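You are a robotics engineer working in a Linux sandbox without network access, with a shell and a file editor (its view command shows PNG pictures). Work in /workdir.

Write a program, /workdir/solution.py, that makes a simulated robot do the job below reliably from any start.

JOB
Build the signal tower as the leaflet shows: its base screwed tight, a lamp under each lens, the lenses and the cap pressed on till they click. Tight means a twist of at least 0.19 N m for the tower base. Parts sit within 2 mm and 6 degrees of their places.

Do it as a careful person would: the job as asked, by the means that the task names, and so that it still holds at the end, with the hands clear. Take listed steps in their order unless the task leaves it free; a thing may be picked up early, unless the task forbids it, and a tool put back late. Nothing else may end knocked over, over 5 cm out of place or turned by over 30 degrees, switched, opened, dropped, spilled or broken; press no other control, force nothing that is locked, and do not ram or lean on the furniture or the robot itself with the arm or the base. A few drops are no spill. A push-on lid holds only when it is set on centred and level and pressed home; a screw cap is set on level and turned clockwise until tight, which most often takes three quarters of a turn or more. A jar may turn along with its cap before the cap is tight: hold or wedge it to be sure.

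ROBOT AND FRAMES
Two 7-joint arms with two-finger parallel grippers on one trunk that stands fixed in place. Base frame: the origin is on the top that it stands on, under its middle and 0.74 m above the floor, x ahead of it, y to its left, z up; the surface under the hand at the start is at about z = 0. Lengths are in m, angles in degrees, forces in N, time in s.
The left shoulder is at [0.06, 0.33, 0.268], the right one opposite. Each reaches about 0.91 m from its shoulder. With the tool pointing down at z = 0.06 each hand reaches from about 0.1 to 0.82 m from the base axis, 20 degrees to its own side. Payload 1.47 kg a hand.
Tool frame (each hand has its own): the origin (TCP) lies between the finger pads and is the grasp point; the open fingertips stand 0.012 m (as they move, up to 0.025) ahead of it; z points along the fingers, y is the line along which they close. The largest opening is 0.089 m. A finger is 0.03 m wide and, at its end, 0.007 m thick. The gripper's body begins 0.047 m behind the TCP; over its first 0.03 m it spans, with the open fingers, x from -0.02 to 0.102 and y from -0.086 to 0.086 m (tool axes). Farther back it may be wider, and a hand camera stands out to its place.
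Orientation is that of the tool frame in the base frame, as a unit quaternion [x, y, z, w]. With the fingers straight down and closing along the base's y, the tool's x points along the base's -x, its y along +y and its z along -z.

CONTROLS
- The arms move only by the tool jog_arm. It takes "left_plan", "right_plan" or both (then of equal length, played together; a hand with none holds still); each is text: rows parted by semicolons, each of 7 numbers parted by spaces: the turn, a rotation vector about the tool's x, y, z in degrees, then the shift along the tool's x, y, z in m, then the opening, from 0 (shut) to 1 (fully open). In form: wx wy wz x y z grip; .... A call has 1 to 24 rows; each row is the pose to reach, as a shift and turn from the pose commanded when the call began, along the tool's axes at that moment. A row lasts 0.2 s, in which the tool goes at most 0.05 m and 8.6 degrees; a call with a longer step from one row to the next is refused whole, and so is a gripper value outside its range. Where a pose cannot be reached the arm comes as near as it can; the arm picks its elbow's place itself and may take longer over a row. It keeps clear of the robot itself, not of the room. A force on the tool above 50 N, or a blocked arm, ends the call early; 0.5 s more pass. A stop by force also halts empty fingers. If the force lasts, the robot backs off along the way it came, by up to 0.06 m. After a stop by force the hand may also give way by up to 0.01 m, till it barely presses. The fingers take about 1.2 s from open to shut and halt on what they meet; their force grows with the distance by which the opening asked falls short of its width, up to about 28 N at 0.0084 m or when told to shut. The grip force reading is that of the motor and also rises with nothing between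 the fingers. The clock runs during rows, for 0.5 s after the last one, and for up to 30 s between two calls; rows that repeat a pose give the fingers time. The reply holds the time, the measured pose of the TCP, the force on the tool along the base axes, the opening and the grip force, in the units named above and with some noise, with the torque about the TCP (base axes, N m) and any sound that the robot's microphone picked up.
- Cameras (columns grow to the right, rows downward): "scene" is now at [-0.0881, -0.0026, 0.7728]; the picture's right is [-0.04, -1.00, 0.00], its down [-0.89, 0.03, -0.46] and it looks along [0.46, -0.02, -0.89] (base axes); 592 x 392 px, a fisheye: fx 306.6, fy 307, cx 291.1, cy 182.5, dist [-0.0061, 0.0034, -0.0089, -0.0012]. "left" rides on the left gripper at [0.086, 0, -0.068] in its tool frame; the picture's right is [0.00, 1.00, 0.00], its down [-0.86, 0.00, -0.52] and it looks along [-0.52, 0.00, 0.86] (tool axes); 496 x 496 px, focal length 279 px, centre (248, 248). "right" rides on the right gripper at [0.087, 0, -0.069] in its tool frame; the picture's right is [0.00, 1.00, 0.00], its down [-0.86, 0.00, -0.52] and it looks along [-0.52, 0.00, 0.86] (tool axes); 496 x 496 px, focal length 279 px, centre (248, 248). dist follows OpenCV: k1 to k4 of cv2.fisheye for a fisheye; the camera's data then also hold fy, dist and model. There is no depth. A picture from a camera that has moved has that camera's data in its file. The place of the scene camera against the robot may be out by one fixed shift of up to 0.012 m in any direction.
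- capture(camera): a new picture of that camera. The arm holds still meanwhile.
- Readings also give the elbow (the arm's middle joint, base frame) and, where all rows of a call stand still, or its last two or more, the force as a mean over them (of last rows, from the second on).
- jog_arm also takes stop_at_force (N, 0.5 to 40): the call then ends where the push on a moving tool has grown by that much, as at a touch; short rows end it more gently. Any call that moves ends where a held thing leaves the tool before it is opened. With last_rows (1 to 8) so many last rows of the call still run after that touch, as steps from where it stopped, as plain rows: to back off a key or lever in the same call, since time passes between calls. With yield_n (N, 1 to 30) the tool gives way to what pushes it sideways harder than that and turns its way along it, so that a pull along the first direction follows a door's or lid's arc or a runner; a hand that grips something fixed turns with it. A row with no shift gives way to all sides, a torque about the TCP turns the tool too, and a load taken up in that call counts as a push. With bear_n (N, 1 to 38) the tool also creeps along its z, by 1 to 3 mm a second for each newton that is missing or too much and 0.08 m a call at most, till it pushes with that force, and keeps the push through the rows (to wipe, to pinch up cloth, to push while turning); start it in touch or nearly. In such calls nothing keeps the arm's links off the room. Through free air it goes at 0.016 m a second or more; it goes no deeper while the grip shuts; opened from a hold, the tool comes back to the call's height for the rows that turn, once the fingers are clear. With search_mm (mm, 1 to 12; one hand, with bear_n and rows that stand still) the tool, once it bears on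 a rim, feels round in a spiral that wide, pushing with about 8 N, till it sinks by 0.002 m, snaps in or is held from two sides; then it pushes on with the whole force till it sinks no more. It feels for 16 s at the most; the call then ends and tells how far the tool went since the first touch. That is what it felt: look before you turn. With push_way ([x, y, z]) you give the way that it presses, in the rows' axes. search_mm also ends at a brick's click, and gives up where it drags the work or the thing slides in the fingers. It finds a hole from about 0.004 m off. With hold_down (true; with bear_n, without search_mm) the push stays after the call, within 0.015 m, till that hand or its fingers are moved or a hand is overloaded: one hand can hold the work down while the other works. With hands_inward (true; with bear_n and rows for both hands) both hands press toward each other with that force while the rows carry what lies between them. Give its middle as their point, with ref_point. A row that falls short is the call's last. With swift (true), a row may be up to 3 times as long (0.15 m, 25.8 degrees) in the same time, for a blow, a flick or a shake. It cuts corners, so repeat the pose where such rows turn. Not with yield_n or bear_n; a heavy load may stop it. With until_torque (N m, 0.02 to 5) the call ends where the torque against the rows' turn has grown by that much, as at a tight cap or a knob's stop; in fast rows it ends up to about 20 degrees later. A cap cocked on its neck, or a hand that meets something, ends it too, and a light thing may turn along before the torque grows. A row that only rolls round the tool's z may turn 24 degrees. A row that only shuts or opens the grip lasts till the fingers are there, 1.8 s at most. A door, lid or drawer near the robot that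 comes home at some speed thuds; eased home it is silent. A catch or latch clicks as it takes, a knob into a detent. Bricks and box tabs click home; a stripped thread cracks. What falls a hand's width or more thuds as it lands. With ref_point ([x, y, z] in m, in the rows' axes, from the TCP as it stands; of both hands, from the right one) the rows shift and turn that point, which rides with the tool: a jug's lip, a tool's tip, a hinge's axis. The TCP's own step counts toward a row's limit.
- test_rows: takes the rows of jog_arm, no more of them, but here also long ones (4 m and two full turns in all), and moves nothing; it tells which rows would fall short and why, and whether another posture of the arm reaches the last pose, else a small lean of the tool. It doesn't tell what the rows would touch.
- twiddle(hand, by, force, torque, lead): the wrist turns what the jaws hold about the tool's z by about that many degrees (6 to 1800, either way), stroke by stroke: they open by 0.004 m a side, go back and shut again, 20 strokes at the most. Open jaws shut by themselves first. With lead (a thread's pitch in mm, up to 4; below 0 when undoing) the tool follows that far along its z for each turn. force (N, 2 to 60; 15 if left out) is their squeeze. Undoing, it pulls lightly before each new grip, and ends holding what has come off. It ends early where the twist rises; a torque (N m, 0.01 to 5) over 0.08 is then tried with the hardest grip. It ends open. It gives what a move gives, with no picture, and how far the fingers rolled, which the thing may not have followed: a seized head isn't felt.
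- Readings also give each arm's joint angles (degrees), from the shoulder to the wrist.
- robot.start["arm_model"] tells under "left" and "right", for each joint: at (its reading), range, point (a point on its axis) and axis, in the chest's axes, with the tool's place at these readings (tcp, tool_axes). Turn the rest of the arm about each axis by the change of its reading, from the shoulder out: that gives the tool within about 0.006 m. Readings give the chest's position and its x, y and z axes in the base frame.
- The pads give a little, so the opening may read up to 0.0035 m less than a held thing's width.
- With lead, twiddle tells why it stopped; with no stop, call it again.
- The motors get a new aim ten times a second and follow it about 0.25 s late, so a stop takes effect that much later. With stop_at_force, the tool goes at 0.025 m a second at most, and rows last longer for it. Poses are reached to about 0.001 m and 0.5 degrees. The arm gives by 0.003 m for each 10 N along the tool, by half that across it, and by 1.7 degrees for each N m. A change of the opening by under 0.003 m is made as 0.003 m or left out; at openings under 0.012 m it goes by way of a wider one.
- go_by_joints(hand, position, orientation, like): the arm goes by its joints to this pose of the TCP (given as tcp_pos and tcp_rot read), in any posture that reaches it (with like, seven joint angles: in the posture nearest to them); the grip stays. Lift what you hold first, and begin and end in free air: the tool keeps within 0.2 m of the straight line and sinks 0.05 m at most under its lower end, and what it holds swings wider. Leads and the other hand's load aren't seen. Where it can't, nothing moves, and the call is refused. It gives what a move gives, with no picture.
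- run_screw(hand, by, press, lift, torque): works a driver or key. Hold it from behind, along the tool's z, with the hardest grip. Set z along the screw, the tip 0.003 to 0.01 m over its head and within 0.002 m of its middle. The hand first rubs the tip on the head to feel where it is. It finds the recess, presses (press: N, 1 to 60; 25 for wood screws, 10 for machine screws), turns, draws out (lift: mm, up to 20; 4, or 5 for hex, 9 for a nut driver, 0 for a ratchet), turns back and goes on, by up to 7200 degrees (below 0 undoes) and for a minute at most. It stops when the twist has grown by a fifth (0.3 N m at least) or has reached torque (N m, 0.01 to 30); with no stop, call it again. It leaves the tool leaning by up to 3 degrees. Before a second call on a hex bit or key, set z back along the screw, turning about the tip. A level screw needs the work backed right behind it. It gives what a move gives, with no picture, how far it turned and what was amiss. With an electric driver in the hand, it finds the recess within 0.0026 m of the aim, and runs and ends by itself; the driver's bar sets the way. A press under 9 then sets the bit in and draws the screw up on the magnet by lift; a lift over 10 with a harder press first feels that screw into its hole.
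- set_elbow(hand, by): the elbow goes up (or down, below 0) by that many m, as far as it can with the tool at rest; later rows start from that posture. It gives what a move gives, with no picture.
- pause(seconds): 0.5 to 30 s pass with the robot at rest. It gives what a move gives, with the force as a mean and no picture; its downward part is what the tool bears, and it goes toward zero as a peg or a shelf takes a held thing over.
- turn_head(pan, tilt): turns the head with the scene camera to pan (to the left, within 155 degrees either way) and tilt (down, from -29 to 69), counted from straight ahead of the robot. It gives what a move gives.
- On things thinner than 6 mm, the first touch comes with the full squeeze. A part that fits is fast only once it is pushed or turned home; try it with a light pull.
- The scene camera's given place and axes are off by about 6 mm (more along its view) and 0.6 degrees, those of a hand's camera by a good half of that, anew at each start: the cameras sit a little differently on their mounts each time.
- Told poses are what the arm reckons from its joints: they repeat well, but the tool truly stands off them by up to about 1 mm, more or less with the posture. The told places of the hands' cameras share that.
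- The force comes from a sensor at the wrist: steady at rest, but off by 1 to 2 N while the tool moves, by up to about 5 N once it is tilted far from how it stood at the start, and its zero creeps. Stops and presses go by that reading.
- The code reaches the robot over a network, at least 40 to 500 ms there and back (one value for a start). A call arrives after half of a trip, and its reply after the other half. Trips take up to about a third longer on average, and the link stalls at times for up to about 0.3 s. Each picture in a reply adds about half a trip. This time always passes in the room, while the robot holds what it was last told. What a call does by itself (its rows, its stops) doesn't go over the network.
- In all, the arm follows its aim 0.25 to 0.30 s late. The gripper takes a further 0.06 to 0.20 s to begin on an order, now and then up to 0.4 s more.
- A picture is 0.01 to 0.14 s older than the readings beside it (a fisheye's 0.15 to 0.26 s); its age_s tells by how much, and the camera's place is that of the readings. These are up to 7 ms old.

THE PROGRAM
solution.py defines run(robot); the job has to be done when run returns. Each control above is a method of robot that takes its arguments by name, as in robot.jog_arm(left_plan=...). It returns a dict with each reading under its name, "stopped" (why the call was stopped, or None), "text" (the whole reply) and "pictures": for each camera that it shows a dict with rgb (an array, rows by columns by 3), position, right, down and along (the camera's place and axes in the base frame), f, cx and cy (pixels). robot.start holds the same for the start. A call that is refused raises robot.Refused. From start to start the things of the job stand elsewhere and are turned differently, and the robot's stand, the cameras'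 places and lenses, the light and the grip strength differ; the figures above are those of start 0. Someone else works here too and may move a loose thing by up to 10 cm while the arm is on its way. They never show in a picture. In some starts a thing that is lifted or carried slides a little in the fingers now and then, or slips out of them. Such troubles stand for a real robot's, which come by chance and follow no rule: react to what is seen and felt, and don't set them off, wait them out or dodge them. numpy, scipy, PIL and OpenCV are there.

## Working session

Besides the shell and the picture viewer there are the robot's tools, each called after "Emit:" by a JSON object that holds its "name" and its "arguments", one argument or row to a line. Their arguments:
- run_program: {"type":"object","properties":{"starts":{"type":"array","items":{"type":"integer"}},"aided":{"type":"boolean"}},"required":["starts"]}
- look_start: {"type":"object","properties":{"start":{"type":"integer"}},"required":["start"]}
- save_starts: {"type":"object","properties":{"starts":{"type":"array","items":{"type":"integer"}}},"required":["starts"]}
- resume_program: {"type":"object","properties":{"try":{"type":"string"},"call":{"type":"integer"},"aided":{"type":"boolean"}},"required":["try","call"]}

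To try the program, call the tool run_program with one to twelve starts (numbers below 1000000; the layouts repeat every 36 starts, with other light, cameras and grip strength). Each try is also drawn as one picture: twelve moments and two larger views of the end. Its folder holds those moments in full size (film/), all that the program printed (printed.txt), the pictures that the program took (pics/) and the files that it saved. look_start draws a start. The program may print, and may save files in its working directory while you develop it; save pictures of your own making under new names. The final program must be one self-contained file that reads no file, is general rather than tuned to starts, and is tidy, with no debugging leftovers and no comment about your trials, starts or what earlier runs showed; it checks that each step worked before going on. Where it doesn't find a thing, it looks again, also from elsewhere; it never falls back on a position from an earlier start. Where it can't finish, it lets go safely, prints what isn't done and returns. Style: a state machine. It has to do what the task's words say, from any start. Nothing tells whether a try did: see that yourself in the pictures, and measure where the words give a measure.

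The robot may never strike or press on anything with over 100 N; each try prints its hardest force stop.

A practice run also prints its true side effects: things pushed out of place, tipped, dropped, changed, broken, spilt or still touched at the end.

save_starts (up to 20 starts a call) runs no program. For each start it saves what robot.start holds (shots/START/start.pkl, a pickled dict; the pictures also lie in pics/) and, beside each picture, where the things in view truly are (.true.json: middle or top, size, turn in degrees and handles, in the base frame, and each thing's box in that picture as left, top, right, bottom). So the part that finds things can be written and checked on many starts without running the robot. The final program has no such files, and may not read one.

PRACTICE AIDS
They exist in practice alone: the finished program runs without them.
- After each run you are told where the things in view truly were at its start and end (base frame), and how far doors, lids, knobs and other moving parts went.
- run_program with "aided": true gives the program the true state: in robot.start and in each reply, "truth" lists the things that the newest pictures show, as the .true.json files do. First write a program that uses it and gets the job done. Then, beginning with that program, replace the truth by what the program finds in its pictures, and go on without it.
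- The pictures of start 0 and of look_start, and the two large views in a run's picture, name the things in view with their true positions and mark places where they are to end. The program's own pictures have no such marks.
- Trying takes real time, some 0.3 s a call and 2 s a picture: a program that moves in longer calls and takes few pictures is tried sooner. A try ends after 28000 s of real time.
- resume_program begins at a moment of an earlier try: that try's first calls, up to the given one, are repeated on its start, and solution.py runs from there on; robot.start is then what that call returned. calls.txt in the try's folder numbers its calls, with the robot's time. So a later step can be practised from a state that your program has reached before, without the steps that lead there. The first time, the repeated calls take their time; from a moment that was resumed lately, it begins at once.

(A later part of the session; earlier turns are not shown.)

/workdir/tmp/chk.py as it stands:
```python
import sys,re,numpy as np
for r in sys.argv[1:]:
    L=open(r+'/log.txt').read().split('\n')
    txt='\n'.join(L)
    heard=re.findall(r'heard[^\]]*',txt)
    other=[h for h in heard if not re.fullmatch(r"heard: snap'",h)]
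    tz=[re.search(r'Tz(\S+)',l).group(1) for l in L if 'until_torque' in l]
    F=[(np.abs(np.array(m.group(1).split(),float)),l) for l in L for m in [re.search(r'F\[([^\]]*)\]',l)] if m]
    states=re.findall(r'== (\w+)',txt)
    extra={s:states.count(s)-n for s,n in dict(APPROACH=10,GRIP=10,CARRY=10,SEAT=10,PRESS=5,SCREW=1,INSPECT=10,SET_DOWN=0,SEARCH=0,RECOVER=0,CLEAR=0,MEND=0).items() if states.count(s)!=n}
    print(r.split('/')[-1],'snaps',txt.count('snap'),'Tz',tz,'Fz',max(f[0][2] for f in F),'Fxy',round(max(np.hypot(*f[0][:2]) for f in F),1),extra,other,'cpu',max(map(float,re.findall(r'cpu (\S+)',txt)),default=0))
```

Emit:
{"name": "run_program", "arguments": {
  "starts": [2040,2041,2042,2043,2044,2045,2046,2047,2048,2049,2050,2051],
  "aided": true
}}

```text
start 2040: the program ran to its end; ended at 894 s after 399 calls; force stops 0; side effects: none; picture: runs/063_start2040/film.png
truly, at the start (base frame, m): weighted tower foot middle [0.347, -0.013, 0.017], turned 82.0 degrees; plug-in lamp middle [0.235, 0.195, 0.02], turned -28.0 degrees; plug-in lamp middle [0.31, 0.195, 0.02], turned -46.0 degrees; plug-in lamp middle [0.376, 0.171, 0.02], turned 1.0 degrees; plug-in lamp middle [0.414, 0.2, 0.02], turned 96.0 degrees; tower base middle [0.228, 0.338, 0.02], turned -31.0 degrees; green lens middle [0.315, -0.248, 0.026], turned 174.0 degrees; blue lens middle [0.416, -0.203, 0.022], turned -54.0 degrees; orange lens middle [0.332, -0.179, 0.026], turned 90.0 degrees; red lens middle [0.234, -0.171, 0.026], turned -161.0 degrees; tower cap middle [0.366, 0.236, 0.014], turned 90.0 degrees; signal tower leaflet middle [0.561, -0.01, 0.133], turned -90.0 degrees; lamp tray middle [0.321, 0.2, 0.007], turned -90.0 degrees; lens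 tray middle [0.291, -0.22, 0.006], turned -90.0 degrees; box of crimp lugs middle [0.738, -0.015, 0.2], turned -91.0 degrees; box of terminals middle [0.748, -0.169, 0.215], turned -90.0 degrees
truly, at the end (base frame, m): weighted tower foot middle [0.347, -0.013, 0.017], turned 82.0 degrees; tower base middle [0.347, -0.013, 0.04], turned -24.0 degrees; green lens middle [0.347, -0.013, 0.076], turned 175.0 degrees; blue lens middle [0.347, -0.013, 0.114], turned 27.0 degrees; orange lens middle [0.347, -0.013, 0.152], turned 90.0 degrees; red lens middle [0.347, -0.013, 0.191], turned 174.0 degrees; tower cap middle [0.347, -0.013, 0.217], turned 89.0 degrees; orange work t-shirt middle [0.273, 0.519, 0.04], its own corners (two of the hem, then the upper outer ends) [[0.151, 0.522, 0.002], [0.282, 0.531, 0.002], [0.175, 0.406, 0.009], [0.188, 0.583, 0.001]], the middle of its top edge [0.388, 0.493, 0.005], 14% lying open; lens tray middle [0.291, -0.22, 0.006], turned -90.0 degrees; lamp tray middle [0.321, 0.2, 0.007], turned -90.0 degrees
The tower is built: the base took 0.34 N m, and the lenses and the cap clicked.
calls 399 time 893.5

start 2041: the program ran to its end; ended at 801 s after 408 calls; force stops 0; side effects: none; picture: runs/063_start2041/film.png
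truly, at the start (base frame, m): weighted tower foot middle [0.18, 0.049, 0.017], turned 130.0 degrees; plug-in lamp middle [0.275, 0.198, 0.02], turned 104.0 degrees; plug-in lamp middle [0.307, 0.27, 0.02], turned -166.0 degrees; plug-in lamp middle [0.236, 0.362, 0.016], turned -171.0 degrees; plug-in lamp middle [0.298, 0.345, 0.016], turned 51.0 degrees; tower base middle [0.193, 0.277, 0.024], turned -27.0 degrees; green lens middle [0.369, -0.152, 0.022], turned 97.0 degrees; blue lens middle [0.248, -0.124, 0.026], turned 41.0 degrees; orange lens middle [0.287, -0.222, 0.026], turned -111.0 degrees; red lens middle [0.187, -0.212, 0.026], turned 102.0 degrees; tower cap middle [0.366, 0.305, 0.014], turned -141.0 degrees; signal tower leaflet middle [0.511, 0.04, 0.133], turned -90.0 degrees; box of crimp lugs middle [0.688, 0.035, 0.2], turned -91.0 degrees; box of terminals middle [0.698, -0.119, 0.215], turned -90.0 degrees; box of wood screws middle [0.683, 0.176, 0.17], turned -91.0 degrees; box of crimp lugs middle [0.782, 0.036, 0.2], turned -91.0 degrees
truly, at the end (base frame, m): weighted tower foot middle [0.18, 0.05, 0.017], turned 130.0 degrees; tower base middle [0.18, 0.05, 0.04], turned -30.0 degrees; green lens middle [0.18, 0.05, 0.076], turned 99.0 degrees; blue lens middle [0.18, 0.05, 0.114], turned 70.0 degrees; orange lens middle [0.18, 0.05, 0.152], turned -21.0 degrees; red lens middle [0.18, 0.05, 0.191], turned 143.0 degrees; tower cap middle [0.18, 0.05, 0.217], turned 126.0 degrees; orange work t-shirt middle [0.222, 0.569, 0.04], its own corners (two of the hem, then the upper outer ends) [[0.101, 0.572, 0.002], [0.232, 0.581, 0.002], [0.125, 0.456, 0.009], [0.137, 0.633, 0.001]], the middle of its top edge [0.338, 0.543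, 0.005], 14% lying open; lamp tray middle [0.271, 0.25, 0.007], turned -90.0 degrees; box of wall plugs middle [0.693, -0.433, 0.26], turned -90.0 degrees; lens tray middle [0.241, -0.17, 0.006], turned -90.0 degrees; box of wall plugs middle [0.693, -0.436, 0.18], turned -91.0 degrees; box of crimp lugs middle [0.688, 0.467, 0.16], turned -91.0 degrees; box of terminals middle [0.698, 0.315, 0.165], turned -89.0 degrees; box of wood screws middle [0.683, 0.594, 0.23], turned -91.0 degrees
The tower is built: the base took 0.34 N m, and the lenses and the cap clicked.
calls 408 time 801.3

start 2042: the program ran to its end; ended at 837 s after 426 calls; force stops 0; side effects: none; picture: runs/063_start2042/film.png
truly, at the start (base frame, m): weighted tower foot middle [0.247, 0.011, 0.017], turned 166.0 degrees; plug-in lamp middle [0.394, 0.178, 0.02], turned 12.0 degrees; plug-in lamp middle [0.288, 0.307, 0.016], turned 132.0 degrees; plug-in lamp middle [0.303, 0.178, 0.02], turned 164.0 degrees; plug-in lamp middle [0.43, 0.192, 0.02], turned 62.0 degrees; tower base middle [0.236, 0.247, 0.024], turned 9.0 degrees; green lens middle [0.332, -0.261, 0.026], turned 90.0 degrees; blue lens middle [0.25, -0.179, 0.026], turned 90.0 degrees; orange lens middle [0.431, -0.26, 0.022], turned 103.0 degrees; red lens middle [0.25, -0.261, 0.026], turned 90.0 degrees; tower cap middle [0.366, 0.236, 0.014], turned 90.0 degrees; lamp tray middle [0.321, 0.2, 0.007], turned -90.0 degrees; signal tower leaflet middle [0.566, 0.005, 0.133], turned -89.0 degrees; lens tray middle [0.291, -0.22, 0.006], turned -90.0 degrees; box of terminals middle [0.748, 0.265, 0.165], turned -89.0 degrees; box of wood screws middle [0.733, 0.126, 0.17], turned -91.0 degrees
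truly, at the end (base frame, m): weighted tower foot middle [0.246, 0.011, 0.017], turned 166.0 degrees; tower base middle [0.246, 0.011, 0.04], turned -15.0 degrees; green lens middle [0.246, 0.011, 0.076], turned 115.0 degrees; blue lens middle [0.246, 0.011, 0.114], turned 91.0 degrees; orange lens middle [0.246, 0.011, 0.152], turned 163.0 degrees; red lens middle [0.246, 0.011, 0.191], turned 138.0 degrees; tower cap middle [0.246, 0.011, 0.217], turned 89.0 degrees; orange work t-shirt middle [0.273, 0.519, 0.04], its own corners (two of the hem, then the upper outer ends) [[0.151, 0.522, 0.002], [0.282, 0.531, 0.002], [0.175, 0.406, 0.009], [0.188, 0.583, 0.001]], the middle of its top edge [0.388, 0.493, 0.005], 14% lying open; lens tray middle [0.291, -0.22, 0.006], turned -90.0 degrees; lamp tray middle [0.321, 0.2, 0.007], turned -90.0 degrees
The tower is built: the base took 0.33 N m, and the lenses and the cap clicked.
calls 426 time 837.1

start 2043: the program ran to its end; ended at 928 s after 417 calls; force stops 0; side effects: none; picture: runs/063_start2043/film.png
truly, at the start (base frame, m): weighted tower foot middle [0.262, 0.01, 0.017], turned -81.0 degrees; plug-in lamp middle [0.375, 0.311, 0.016], turned 45.0 degrees; plug-in lamp middle [0.286, 0.178, 0.02], turned 59.0 degrees; plug-in lamp middle [0.302, 0.294, 0.016], turned 55.0 degrees; plug-in lamp middle [0.413, 0.197, 0.02], turned -178.0 degrees; tower base middle [0.141, 0.222, 0.02], turned 50.0 degrees; green lens middle [0.418, -0.206, 0.022], turned -100.0 degrees; blue lens middle [0.252, -0.288, 0.026], turned 101.0 degrees; orange lens middle [0.327, -0.19, 0.026], turned 89.0 degrees; red lens middle [0.334, -0.276, 0.026], turned 22.0 degrees; tower cap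 middle [0.345, 0.234, 0.014], turned 20.0 degrees; signal tower leaflet middle [0.565, -0.025, 0.133], turned -90.0 degrees; lamp tray middle [0.321, 0.2, 0.007], turned -90.0 degrees; lens tray middle [0.286, -0.231, 0.006], turned -91.0 degrees; box of wood screws middle [0.733, 0.126, 0.17], turned -91.0 degrees; box of terminals middle [0.748, 0.265, 0.165], turned -89.0 degrees
truly, at the end (base frame, m): weighted tower foot middle [0.262, 0.01, 0.017], turned -81.0 degrees; tower base middle [0.262, 0.01, 0.04], turned 50.0 degrees; green lens middle [0.262, 0.01, 0.076], turned -100.0 degrees; blue lens middle [0.262, 0.01, 0.114], turned 123.0 degrees; orange lens middle [0.262, 0.01, 0.152], turned 89.0 degrees; red lens middle [0.262, 0.01, 0.191], turned 53.0 degrees; tower cap middle [0.262, 0.01, 0.217], turned 30.0 degrees; orange work t-shirt middle [0.273, 0.519, 0.04], its own corners (two of the hem, then the upper outer ends) [[0.151, 0.522, 0.002], [0.282, 0.531, 0.002], [0.175, 0.406, 0.009], [0.187, 0.583, 0.001]], the middle of its top edge [0.388, 0.493, 0.005], 14% lying open; lens tray middle [0.286, -0.231, 0.006], turned -91.0 degrees; lamp tray middle [0.321, 0.2, 0.007], turned -90.0 degrees
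The tower is built: the base took 0.54 N m, and the lenses and the cap clicked.
calls 417 time 928.1

start 2044: the program ran to its end; ended at 782 s after 410 calls; force stops 0; side effects: none; picture: runs/063_start2044/film.png
truly, at the start (base frame, m): weighted tower foot middle [0.279, 0.034, 0.017], turned 122.0 degrees; plug-in lamp middle [0.258, 0.361, 0.016], turned -109.0 degrees; plug-in lamp middle [0.308, 0.344, 0.016], turned -42.0 degrees; plug-in lamp middle [0.246, 0.228, 0.02], turned 81.0 degrees; plug-in lamp middle [0.352, 0.233, 0.02], turned -178.0 degrees; tower base middle [0.174, 0.276, 0.024], turned 11.0 degrees; green lens middle [0.282, -0.211, 0.026], turned 90.0 degrees; blue lens middle [0.2, -0.129, 0.026], turned 90.0 degrees; orange lens middle [0.377, -0.23, 0.022], turned -81.0 degrees; red lens middle [0.274, -0.137, 0.026], turned 170.0 degrees; tower cap middle [0.34, 0.289, 0.014], turned -5.0 degrees; signal tower leaflet middle [0.512, 0.033, 0.133], turned -89.0 degrees; box of terminals middle [0.698, -0.119, 0.215], turned -90.0 degrees; box of crimp lugs middle [0.688, 0.035, 0.2], turned -91.0 degrees; lens tray middle [0.241, -0.17, 0.006], turned -90.0 degrees; lamp tray middle [0.271, 0.25, 0.007], turned -90.0 degrees
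truly, at the end (base frame, m): weighted tower foot middle [0.279, 0.034, 0.017], turned 122.0 degrees; tower base middle [0.279, 0.034, 0.04], turned 17.0 degrees; green lens middle [0.279, 0.034, 0.076], turned 90.0 degrees; blue lens middle [0.279, 0.034, 0.114], turned 130.0 degrees; orange lens middle [0.279, 0.034, 0.152], turned -82.0 degrees; red lens middle [0.279, 0.034, 0.191], turned 170.0 degrees; tower cap middle [0.279, 0.034, 0.217], turned 16.0 degrees; orange work t-shirt middle [0.223, 0.569, 0.04], its own corners (two of the hem, then the upper outer ends) [[0.101, 0.572, 0.002], [0.232, 0.581, 0.002], [0.125, 0.456, 0.009], [0.138, 0.633, 0.001]], the middle of its top edge [0.338, 0.543, 0.005], 14% lying open; lamp tray middle [0.271, 0.25, 0.007], turned -90.0 degrees; box of wall plugs middle [0.693, -0.433, 0.26], turned -90.0 degrees; lens tray middle [0.241, -0.17, 0.006], turned -90.0 degrees; box of wall plugs middle [0.693, -0.436, 0.18], turned -91.0 degrees; box of crimp lugs middle [0.688, 0.467, 0.16], turned -91.0 degrees; box of wood screws middle [0.683, 0.594, 0.23], turned -91.0 degrees; box of terminals middle [0.698, 0.315, 0.165], turned -89.0 degrees
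The tower is built: the base took 0.34 N m, and the lenses and the cap clicked.
calls 410 time 781.9

start 2045: the program ran to its end; ended at 816 s after 417 calls; force stops 0; side effects: none; picture: runs/063_start2045/film.png
truly, at the start (base frame, m): weighted tower foot middle [0.347, -0.019, 0.017], turned 1.0 degrees; plug-in lamp middle [0.389, 0.314, 0.016], turned -159.0 degrees; plug-in lamp middle [0.3, 0.269, 0.02], turned 113.0 degrees; plug-in lamp middle [0.374, 0.179, 0.02], turned -91.0 degrees; plug-in lamp middle [0.208, 0.194, 0.02], turned 63.0 degrees; tower base middle [0.225, 0.314, 0.02], turned 121.0 degrees; green lens middle [0.407, -0.228, 0.022], turned -87.0 degrees; blue lens middle [0.25, -0.179, 0.026], turned 90.0 degrees; orange lens middle [0.332, -0.179, 0.026], turned 90.0 degrees; red lens middle [0.304, -0.268, 0.026], turned 41.0 degrees; tower cap middle [0.366, 0.236, 0.014], turned 90.0 degrees; signal tower leaflet middle [0.561, -0.01, 0.133], turned -90.0 degrees; box of crimp lugs middle [0.738, -0.015, 0.2], turned -91.0 degrees; lamp tray middle [0.321, 0.2, 0.007], turned -90.0 degrees; box of terminals middle [0.748, -0.169, 0.215], turned -90.0 degrees; lens tray middle [0.291, -0.22, 0.006], turned -90.0 degrees
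truly, at the end (base frame, m): weighted tower foot middle [0.347, -0.019, 0.017], turned 1.0 degrees; tower base middle [0.347, -0.019, 0.04], turned 62.0 degrees; green lens middle [0.347, -0.019, 0.076], turned -17.0 degrees; blue lens middle [0.347, -0.019, 0.114], turned 100.0 degrees; orange lens middle [0.347, -0.019, 0.152], turned 90.0 degrees; red lens middle [0.347, -0.019, 0.191], turned 92.0 degrees; tower cap middle [0.347, -0.019, 0.217], turned 99.0 degrees; orange work t-shirt middle [0.273, 0.519, 0.04], its own corners (two of the hem, then the upper outer ends) [[0.151, 0.522, 0.002], [0.282, 0.531, 0.002], [0.175, 0.406, 0.009], [0.187, 0.583, 0.001]], the middle of its top edge [0.388, 0.493, 0.005], 14% lying open; lens tray middle [0.291, -0.22, 0.006], turned -90.0 degrees; lamp tray middle [0.321, 0.2, 0.007], turned -90.0 degrees
The tower is built: the base took 0.98 N m, and the lenses and the cap clicked.
calls 417 time 816.4

start 2046: the program ran to its end; ended at 1008 s after 433 calls; force stops 0; side effects: none; picture: runs/063_start2046/film.png
truly, at the start (base frame, m): weighted tower foot middle [0.191, -0.029, 0.017], turned -159.0 degrees; plug-in lamp middle [0.26, 0.149, 0.02], turned -93.0 degrees; plug-in lamp middle [0.328, 0.217, 0.02], turned -98.0 degrees; plug-in lamp middle [0.304, 0.309, 0.016], turned -66.0 degrees; plug-in lamp middle [0.399, 0.314, 0.016], turned -6.0 degrees; tower base middle [0.183, 0.33, 0.02], turned 168.0 degrees; green lens middle [0.332, -0.261, 0.026], turned 90.0 degrees; blue lens middle [0.25, -0.179, 0.026], turned 90.0 degrees; orange lens middle [0.409, -0.178, 0.022], turned 49.0 degrees; red lens middle [0.401, -0.28, 0.022], turned -74.0 degrees; tower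 cap middle [0.417, 0.215, 0.014], turned -115.0 degrees; signal tower leaflet middle [0.561, -0.01, 0.133], turned -90.0 degrees; box of terminals middle [0.748, -0.169, 0.215], turned -90.0 degrees; lens tray middle [0.291, -0.22, 0.006], turned -90.0 degrees; lamp tray middle [0.321, 0.2, 0.007], turned -90.0 degrees; box of crimp lugs middle [0.738, -0.015, 0.2], turned -91.0 degrees
truly, at the end (base frame, m): weighted tower foot middle [0.191, -0.029, 0.017], turned -160.0 degrees; tower base middle [0.191, -0.029, 0.04], turned 173.0 degrees; green lens middle [0.191, -0.029, 0.076], turned 151.0 degrees; blue lens middle [0.191, -0.029, 0.114], turned 124.0 degrees; orange lens middle [0.191, -0.029, 0.152], turned 49.0 degrees; red lens middle [0.191, -0.029, 0.191], turned -3.0 degrees; tower cap middle [0.191, -0.029, 0.217], turned -63.0 degrees; orange work t-shirt middle [0.273, 0.519, 0.04], its own corners (two of the hem, then the upper outer ends) [[0.151, 0.522, 0.002], [0.282, 0.531, 0.002], [0.175, 0.406, 0.009], [0.187, 0.583, 0.001]], the middle of its top edge [0.388, 0.493, 0.005], 14% lying open; lens tray middle [0.291, -0.22, 0.006], turned -90.0 degrees; lamp tray middle [0.321, 0.2, 0.007], turned -90.0 degrees
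The tower is built: the base took 0.34 N m, and the lenses and the cap clicked.
calls 433 time 1007.8

start 2047: the program ran to its end; ended at 926 s after 406 calls; force stops 0; side effects: none; picture: runs/063_start2047/film.png
truly, at the start (base frame, m): weighted tower foot middle [0.223, -0.019, 0.017], turned -99.0 degrees; plug-in lamp middle [0.329, 0.315, 0.016], turned -54.0 degrees; plug-in lamp middle [0.245, 0.194, 0.02], turned 113.0 degrees; plug-in lamp middle [0.256, 0.156, 0.02], turned -80.0 degrees; plug-in lamp middle [0.378, 0.187, 0.02], turned -8.0 degrees; tower base middle [0.155, 0.242, 0.02], turned 14.0 degrees; green lens middle [0.415, -0.214, 0.022], turned 71.0 degrees; blue lens middle [0.25, -0.179, 0.026], turned 90.0 degrees; orange lens middle [0.33, -0.235, 0.026], turned -128.0 degrees; red lens middle [0.25, -0.261, 0.026], turned 90.0 degrees; tower cap middle [0.356, 0.249, 0.014], turned 117.0 degrees; signal tower leaflet middle [0.561, -0.01, 0.133], turned -90.0 degrees; lens tray middle [0.291, -0.22, 0.006], turned -90.0 degrees; lamp tray middle [0.321, 0.2, 0.007], turned -90.0 degrees; box of terminals middle [0.748, -0.169, 0.215], turned -90.0 degrees; box of wood screws middle [0.733, 0.126, 0.17], turned -91.0 degrees
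truly, at the end (base frame, m): weighted tower foot middle [0.223, -0.019, 0.017], turned -99.0 degrees; tower base middle [0.223, -0.019, 0.04], turned 0.0 degrees; green lens middle [0.223, -0.019, 0.076], turned 73.0 degrees; blue lens middle [0.223, -0.019, 0.114], turned 66.0 degrees; orange lens middle [0.223, -0.019, 0.152], turned -108.0 degrees; red lens middle [0.223, -0.019, 0.191], turned 111.0 degrees; tower cap middle [0.223, -0.019, 0.217], turned 115.0 degrees; orange work t-shirt middle [0.273, 0.519, 0.04], its own corners (two of the hem, then the upper outer ends) [[0.151, 0.522, 0.002], [0.282, 0.531, 0.002], [0.175, 0.406, 0.009], [0.187, 0.583, 0.001]], the middle of its top edge [0.388, 0.493, 0.005], 14% lying open; lens tray middle [0.291, -0.22, 0.006], turned -90.0 degrees; lamp tray middle [0.321, 0.2, 0.007], turned -90.0 degrees
The tower is built: the base took 0.35 N m, and the lenses and the cap clicked.
calls 406 time 925.4

start 2048: the program ran to its end; ended at 918 s after 432 calls; force stops 0; side effects: none; picture: runs/063_start2048/film.png
truly, at the start (base frame, m): weighted tower foot middle [0.336, -0.003, 0.017], turned 135.0 degrees; plug-in lamp middle [0.35, 0.329, 0.009], turned -22.0 degrees; plug-in lamp middle [0.272, 0.148, 0.02], turned 16.0 degrees; plug-in lamp middle [0.418, 0.27, 0.02], turned 26.0 degrees; plug-in lamp middle [0.291, 0.191, 0.02], turned -172.0 degrees; tower base middle [0.278, 0.252, 0.024], turned -59.0 degrees; green lens middle [0.332, -0.261, 0.026], turned 90.0 degrees; blue lens middle [0.25, -0.179, 0.026], turned 90.0 degrees; orange lens middle [0.332, -0.179, 0.026], turned 90.0 degrees; red lens middle [0.41, -0.243, 0.022], turned 25.0 degrees; tower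 cap middle [0.366, 0.236, 0.014], turned 90.0 degrees; lens tray middle [0.291, -0.22, 0.006], turned -90.0 degrees; signal tower leaflet middle [0.561, 0.008, 0.133], turned -91.0 degrees; box of terminals middle [0.748, -0.169, 0.215], turned -90.0 degrees; box of terminals middle [0.748, 0.265, 0.165], turned -89.0 degrees; box of terminals middle [0.748, -0.167, 0.165], turned -91.0 degrees
truly, at the end (base frame, m): weighted tower foot middle [0.336, -0.002, 0.017], turned 135.0 degrees; tower base middle [0.336, -0.002, 0.04], turned -52.0 degrees; green lens middle [0.336, -0.002, 0.076], turned 91.0 degrees; blue lens middle [0.336, -0.002, 0.114], turned 100.0 degrees; orange lens middle [0.336, -0.002, 0.152], turned 90.0 degrees; red lens middle [0.336, -0.002, 0.191], turned 85.0 degrees; tower cap middle [0.336, -0.002, 0.217], turned 99.0 degrees; orange work t-shirt middle [0.273, 0.519, 0.04], its own corners (two of the hem, then the upper outer ends) [[0.151, 0.522, 0.002], [0.282, 0.531, 0.002], [0.175, 0.406, 0.009], [0.187, 0.583, 0.001]], the middle of its top edge [0.388, 0.493, 0.005], 14% lying open; lens tray middle [0.291, -0.22, 0.006], turned -90.0 degrees; lamp tray middle [0.321, 0.2, 0.007], turned -90.0 degrees
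The tower is built: the base took 0.32 N m, and the lenses and the cap clicked.
calls 432 time 918.0

start 2049: the program ran to its end; ended at 796 s after 403 calls; force stops 0; side effects: none; picture: runs/063_start2049/film.png
truly, at the start (base frame, m): weighted tower foot middle [0.231, -0.005, 0.017], turned 118.0 degrees; plug-in lamp middle [0.253, 0.185, 0.02], turned 53.0 degrees; plug-in lamp middle [0.334, 0.309, 0.016], turned 59.0 degrees; plug-in lamp middle [0.208, 0.19, 0.02], turned 157.0 degrees; plug-in lamp middle [0.317, 0.24, 0.02], turned 89.0 degrees; tower base middle [0.266, 0.236, 0.024], turned 90.0 degrees; green lens middle [0.33, -0.251, 0.026], turned 103.0 degrees; blue lens middle [0.25, -0.179, 0.026], turned 90.0 degrees; orange lens middle [0.332, -0.179, 0.026], turned 90.0 degrees; red lens middle [0.25, -0.261, 0.026], turned 90.0 degrees; tower cap middle [0.418, 0.233, 0.014], turned 175.0 degrees; signal tower leaflet middle [0.561, -0.01, 0.133], turned -90.0 degrees; lamp tray middle [0.321, 0.2, 0.007], turned -90.0 degrees; box of crimp lugs middle [0.738, -0.015, 0.2], turned -91.0 degrees; lens tray middle [0.291, -0.22, 0.006], turned -90.0 degrees; box of wood screws middle [0.733, 0.126, 0.17], turned -91.0 degrees
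truly, at the end (base frame, m): weighted tower foot middle [0.231, -0.004, 0.017], turned 118.0 degrees; tower base middle [0.231, -0.004, 0.04], turned 17.0 degrees; green lens middle [0.231, -0.004, 0.076], turned 102.0 degrees; blue lens middle [0.231, -0.004, 0.114], turned 119.0 degrees; orange lens middle [0.231, -0.004, 0.152], turned 101.0 degrees; red lens middle [0.231, -0.004, 0.191], turned 110.0 degrees; tower cap middle [0.231, -0.004, 0.217], turned -133.0 degrees; orange work t-shirt middle [0.273, 0.519, 0.04], its own corners (two of the hem, then the upper outer ends) [[0.151, 0.522, 0.002], [0.282, 0.531, 0.002], [0.175, 0.406, 0.009], [0.188, 0.583, 0.001]], the middle of its top edge [0.388, 0.493, 0.005], 14% lying open; lens tray middle [0.291, -0.22, 0.006], turned -90.0 degrees; lamp tray middle [0.321, 0.2, 0.007], turned -90.0 degrees
The tower is built: the base took 0.36 N m, and the lenses and the cap clicked.
calls 403 time 795.5

start 2050: the program ran to its end; ended at 814 s after 413 calls; force stops 0; side effects: none; picture: runs/063_start2050/film.png
truly, at the start (base frame, m): weighted tower foot middle [0.236, 0.093, 0.017], turned 94.0 degrees; plug-in lamp middle [0.305, 0.329, 0.02], turned 24.0 degrees; plug-in lamp middle [0.293, 0.258, 0.02], turned -90.0 degrees; plug-in lamp middle [0.431, 0.392, 0.016], turned -163.0 degrees; plug-in lamp middle [0.332, 0.247, 0.02], turned 69.0 degrees; tower base middle [0.246, 0.324, 0.024], turned 78.0 degrees; green lens middle [0.332, -0.161, 0.026], turned 90.0 degrees; blue lens middle [0.25, -0.079, 0.026], turned 90.0 degrees; orange lens middle [0.319, -0.071, 0.026], turned 173.0 degrees; red lens middle [0.25, -0.161, 0.026], turned 90.0 degrees; tower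 cap middle [0.366, 0.336, 0.014], turned 90.0 degrees; lamp tray middle [0.321, 0.3, 0.007], turned -90.0 degrees; signal tower leaflet middle [0.564, 0.076, 0.133], turned -91.0 degrees; box of terminals middle [0.748, 0.365, 0.165], turned -89.0 degrees; box of wood screws middle [0.733, 0.226, 0.17], turned -91.0 degrees; lens tray middle [0.291, -0.12, 0.006], turned -90.0 degrees
truly, at the end (base frame, m): weighted tower foot middle [0.236, 0.094, 0.017], turned 94.0 degrees; tower base middle [0.236, 0.094, 0.04], turned 32.0 degrees; green lens middle [0.236, 0.094, 0.076], turned 132.0 degrees; blue lens middle [0.236, 0.094, 0.114], turned 110.0 degrees; orange lens middle [0.236, 0.094, 0.152], turned -166.0 degrees; red lens middle [0.236, 0.094, 0.191], turned 150.0 degrees; tower cap middle [0.236, 0.094, 0.217], turned -19.0 degrees; lamp tray middle [0.32, 0.3, 0.007], turned -90.0 degrees; orange work t-shirt middle [0.272, 0.619, 0.04], its own corners (two of the hem, then the upper outer ends) [[0.151, 0.622, 0.002], [0.282, 0.631, 0.002], [0.175, 0.506, 0.009], [0.187, 0.683, 0.001]], the middle of its top edge [0.388, 0.593, 0.005], 14% lying open; lens tray middle [0.291, -0.12, 0.006], turned -90.0 degrees
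The tower is built: the base took 0.33 N m, and the lenses and the cap clicked.
calls 413 time 813.7

start 2051: the program ran to its end; ended at 920 s after 444 calls; force stops 0; side effects: none; picture: runs/063_start2051/film.png
truly, at the start (base frame, m): weighted tower foot middle [0.223, -0.013, 0.017], turned -178.0 degrees; plug-in lamp middle [0.369, 0.163, 0.02], turned 110.0 degrees; plug-in lamp middle [0.273, 0.159, 0.02], turned -59.0 degrees; plug-in lamp middle [0.408, 0.329, 0.009], turned -169.0 degrees; plug-in lamp middle [0.405, 0.158, 0.02], turned -90.0 degrees; tower base middle [0.149, 0.21, 0.02], turned -62.0 degrees; green lens middle [0.408, -0.225, 0.022], turned -70.0 degrees; blue lens middle [0.334, -0.249, 0.026], turned -13.0 degrees; orange lens middle [0.332, -0.179, 0.026], turned 90.0 degrees; red lens middle [0.25, -0.261, 0.026], turned 90.0 degrees; tower cap middle [0.325, 0.225, 0.014], turned 14.0 degrees; lamp tray middle [0.321, 0.2, 0.007], turned -90.0 degrees; signal tower leaflet middle [0.561, -0.01, 0.133], turned -90.0 degrees; box of wood screws middle [0.733, 0.126, 0.17], turned -91.0 degrees; box of terminals middle [0.748, 0.265, 0.165], turned -89.0 degrees; lens tray middle [0.291, -0.22, 0.006], turned -90.0 degrees
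truly, at the end (base frame, m): weighted tower foot middle [0.223, -0.013, 0.017], turned -178.0 degrees; tower base middle [0.223, -0.013, 0.04], turned -74.0 degrees; green lens middle [0.223, -0.013, 0.076], turned -73.0 degrees; blue lens middle [0.223, -0.013, 0.114], turned -13.0 degrees; orange lens middle [0.223, -0.013, 0.152], turned 100.0 degrees; red lens middle [0.223, -0.013, 0.191], turned 110.0 degrees; tower cap middle [0.223, -0.013, 0.217], turned -4.0 degrees; orange work t-shirt middle [0.273, 0.519, 0.04], its own corners (two of the hem, then the upper outer ends) [[0.151, 0.522, 0.002], [0.282, 0.531, 0.002], [0.175, 0.406, 0.009], [0.188, 0.583, 0.001]], the middle of its top edge [0.388, 0.493, 0.005], 14% lying open; lens tray middle [0.291, -0.22, 0.006], turned -90.0 degrees; lamp tray middle [0.321, 0.2, 0.007], turned -90.0 degrees
The tower is built: the base took 0.87 N m, and the lenses and the cap clicked.
calls 444 time 920.2
```

```bash
cd /workdir; python3 tmp/chk.py runs/063_* 2>&1 | cut -c1-220 | head -40; for s in 2045 2044; do echo == $s; awk '/SCREW/{f=1} f{print} /INSPECT/{if(f) exit}' runs/063_start$s/log.txt | cut -c1-330 | head -40; done
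```

```text
063_start2040 snaps 5 Tz ['-0.15'] Fz 24.0 Fxy 2.7 {} [] cpu 8.3
063_start2041 snaps 5 Tz ['-0.29'] Fz 25.5 Fxy 3.5 {} [] cpu 8.5
063_start2042 snaps 5 Tz ['-0.29'] Fz 25.7 Fxy 3.1 {} [] cpu 9.0
063_start2043 snaps 5 Tz ['-0.21'] Fz 23.2 Fxy 4.8 {} [] cpu 7.6
063_start2044 snaps 5 Tz ['-0.25'] Fz 22.5 Fxy 2.9 {} [] cpu 6.6
063_start2045 snaps 5 Tz ['-0.27'] Fz 24.0 Fxy 4.5 {} [] cpu 7.9
063_start2046 snaps 5 Tz ['-0.31'] Fz 23.0 Fxy 3.2 {} [] cpu 8.9
063_start2047 snaps 5 Tz ['-0.33'] Fz 23.4 Fxy 3.3 {} [] cpu 9.5
063_start2048 snaps 5 Tz ['-0.22'] Fz 23.1 Fxy 2.6 {'APPROACH': 2, 'GRIP': 2, 'SET_DOWN': 2} [] cpu 6.2
063_start2049 snaps 5 Tz ['-0.27'] Fz 23.7 Fxy 4.9 {'APPROACH': 2} [] cpu 6.5
063_start2050 snaps 5 Tz ['-0.31'] Fz 22.6 Fxy 3.8 {} [] cpu 6.7
063_start2051 snaps 5 Tz ['-0.08'] Fz 22.4 Fxy 4.8 {'APPROACH': 2, 'GRIP': 2, 'SET_DOWN': 2} [] cpu 6.7
== 2045
== SCREW base #65
 #66 t130 jog l r4  p[347.3 -17.5 105.3] y-30 l0 F[-0.2  0.3  0.1] Tz-0.01 g65.9 e55  
 #67 t133 jog l r16 {'stop_at_force': 5} p[347.6 -17.7  60.9] y-30 l0 F[-0.2  0.3  0.5] Tz0.01 g65.9 e54 [73, 14, -22, 132, 9, 36, 14] 
 #68 t212 twi l r1 {'by': 1320, 'force': 25, 'torque': 0.15, 'lead': 2.5} p[347.3 -19.1  54. ] y-139 l0 F[-0.4  0.1  0.4] Tz-0.01 g74.0 e54 [24, 15, 26, 132, -12, 35, -79] ['fingers rolled: 1028.0', 'strokes: 8', 'stopped: the twist at the wrist rose to the torque asked for']
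 #69 t216 jog l r16  p[347.  -17.8  52.3] y-30 l-0 F[-0.3  0.2  0.3] Tz0.00 g65.9 e54 [39, 14, 11, 132, -5, 34, 24] 
 #70 t218 jog l r1  p[346.4 -18.9  52.6] y-30 l-0 F[-2.2 -2.1  0.3] Tz0.05 g49.2 e54  
 #71 t220 jog l r20 {'bear_n': 12, 'until_torque': 0.3} p[346.9 -19.1  52.4] y-43 l-0 F[ 0.5 -0.9  0.4] Tz-0.27 g49.2 e54 [37, 14, 13, 132, -5, 34, 11] ['stopped in row 6 (left hand): the torque grew by the amount asked; the commanded pose is now the measured one']
 #72 t222 jog l r3  p[347.1 -19.3  52.3] y-44 l-0 F[-1.1 -1.1  0.5] Tz0.98 g49.2 e54  
 #73 t223 jog l r1  p[347.1 -19.3  52.2] y-45 l-0 F[-0.6  0.1  0.3] Tz-0.01 g65.9 e54  
 #74 t226 jog l r11  p[346.  -18.8 360.3] y-45 l-0 F[-0.6  0.   0.6] Tz-0.01 g65.9 e56 [34, -5, 15, 101, 2, 84, 4] 
 #75 t228 go_ l r1  p[299.7 399.  340.9] y-0 l-0 F[-0.5  0.1  0.1] Tz-0.01 g65.9 e49 [23, -51, -23, 134, -17, 94, 7] 
== INSPECT base #75
== 2044
== SCREW base #61
 #62 t120 jog l r6  p[280.2  32.7 105.6] y-20 l-0 F[-0.4  0.   0.1] Tz0.01 g65.9 e56  
 #63 t124 jog l r16 {'stop_at_force': 5} p[279.8  32.8  60.2] y-20 l-0 F[ 0.  -0.5  0.2] Tz0.00 g65.9 e56 [63, 0, -9, 149, 0, 31, 34] 
 #64 t202 twi l r1 {'by': 1320, 'force': 25, 'torque': 0.15, 'lead': 2.5} p[278.4  34.   53.5] y-127 l0 F[-0.2  0.2 -0.1] Tz0.00 g73.9 e56 [34, 1, 19, 150, -1, 30, -73] ['fingers rolled: 1030.0', 'strokes: 8', 'stopped: the twist at the wrist rose to the torque asked for']
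 #65 t206 jog l r16  p[279.8  32.9  52.2] y-21 l0 F[-0.4 -0.1  0.1] Tz0.00 g65.9 e56 [35, 1, 18, 149, -1, 30, 33] 
 #66 t208 jog l r1  p[279.9  33.4  52.4] y-20 l0 F[-0.3  0.3  0.2] Tz0.00 g49.6 e56  
 #67 t209 jog l r20 {'bear_n': 12, 'until_torque': 0.3} p[279.9  33.3  52.4] y-25 l0 F[0.  0.5 0.7] Tz-0.25 g49.6 e56 [35, 1, 19, 150, -1, 29, 29] ['stopped in row 3 (left hand): the torque grew by the amount asked; the commanded pose is now the measured one']
 #68 t210 jog l r3  p[279.9  33.2  52.4] y-27 l0 F[-0.3 -0.5 -0.1] Tz0.34 g49.6 e56  
 #69 t211 jog l r1  p[279.9  33.2  52.3] y-27 l0 F[0.1 0.  0. ] Tz0.01 g66.4 e56  
 #70 t214 jog l r11  p[279.8  33.9 359.4] y-27 l0 F[-0.6  0.4 -0.4] Tz0.01 g66.4 e56 [34, -22, 15, 116, 6, 85, 20] 
 #71 t216 go_ l r1  p[300.3 400.  340.1] y-0 l-0 F[-0.3 -0.2 -0.1] Tz0.01 g66.4 e49 [22, -51, -23, 135, -18, 94, 6] 
== INSPECT base #71
```

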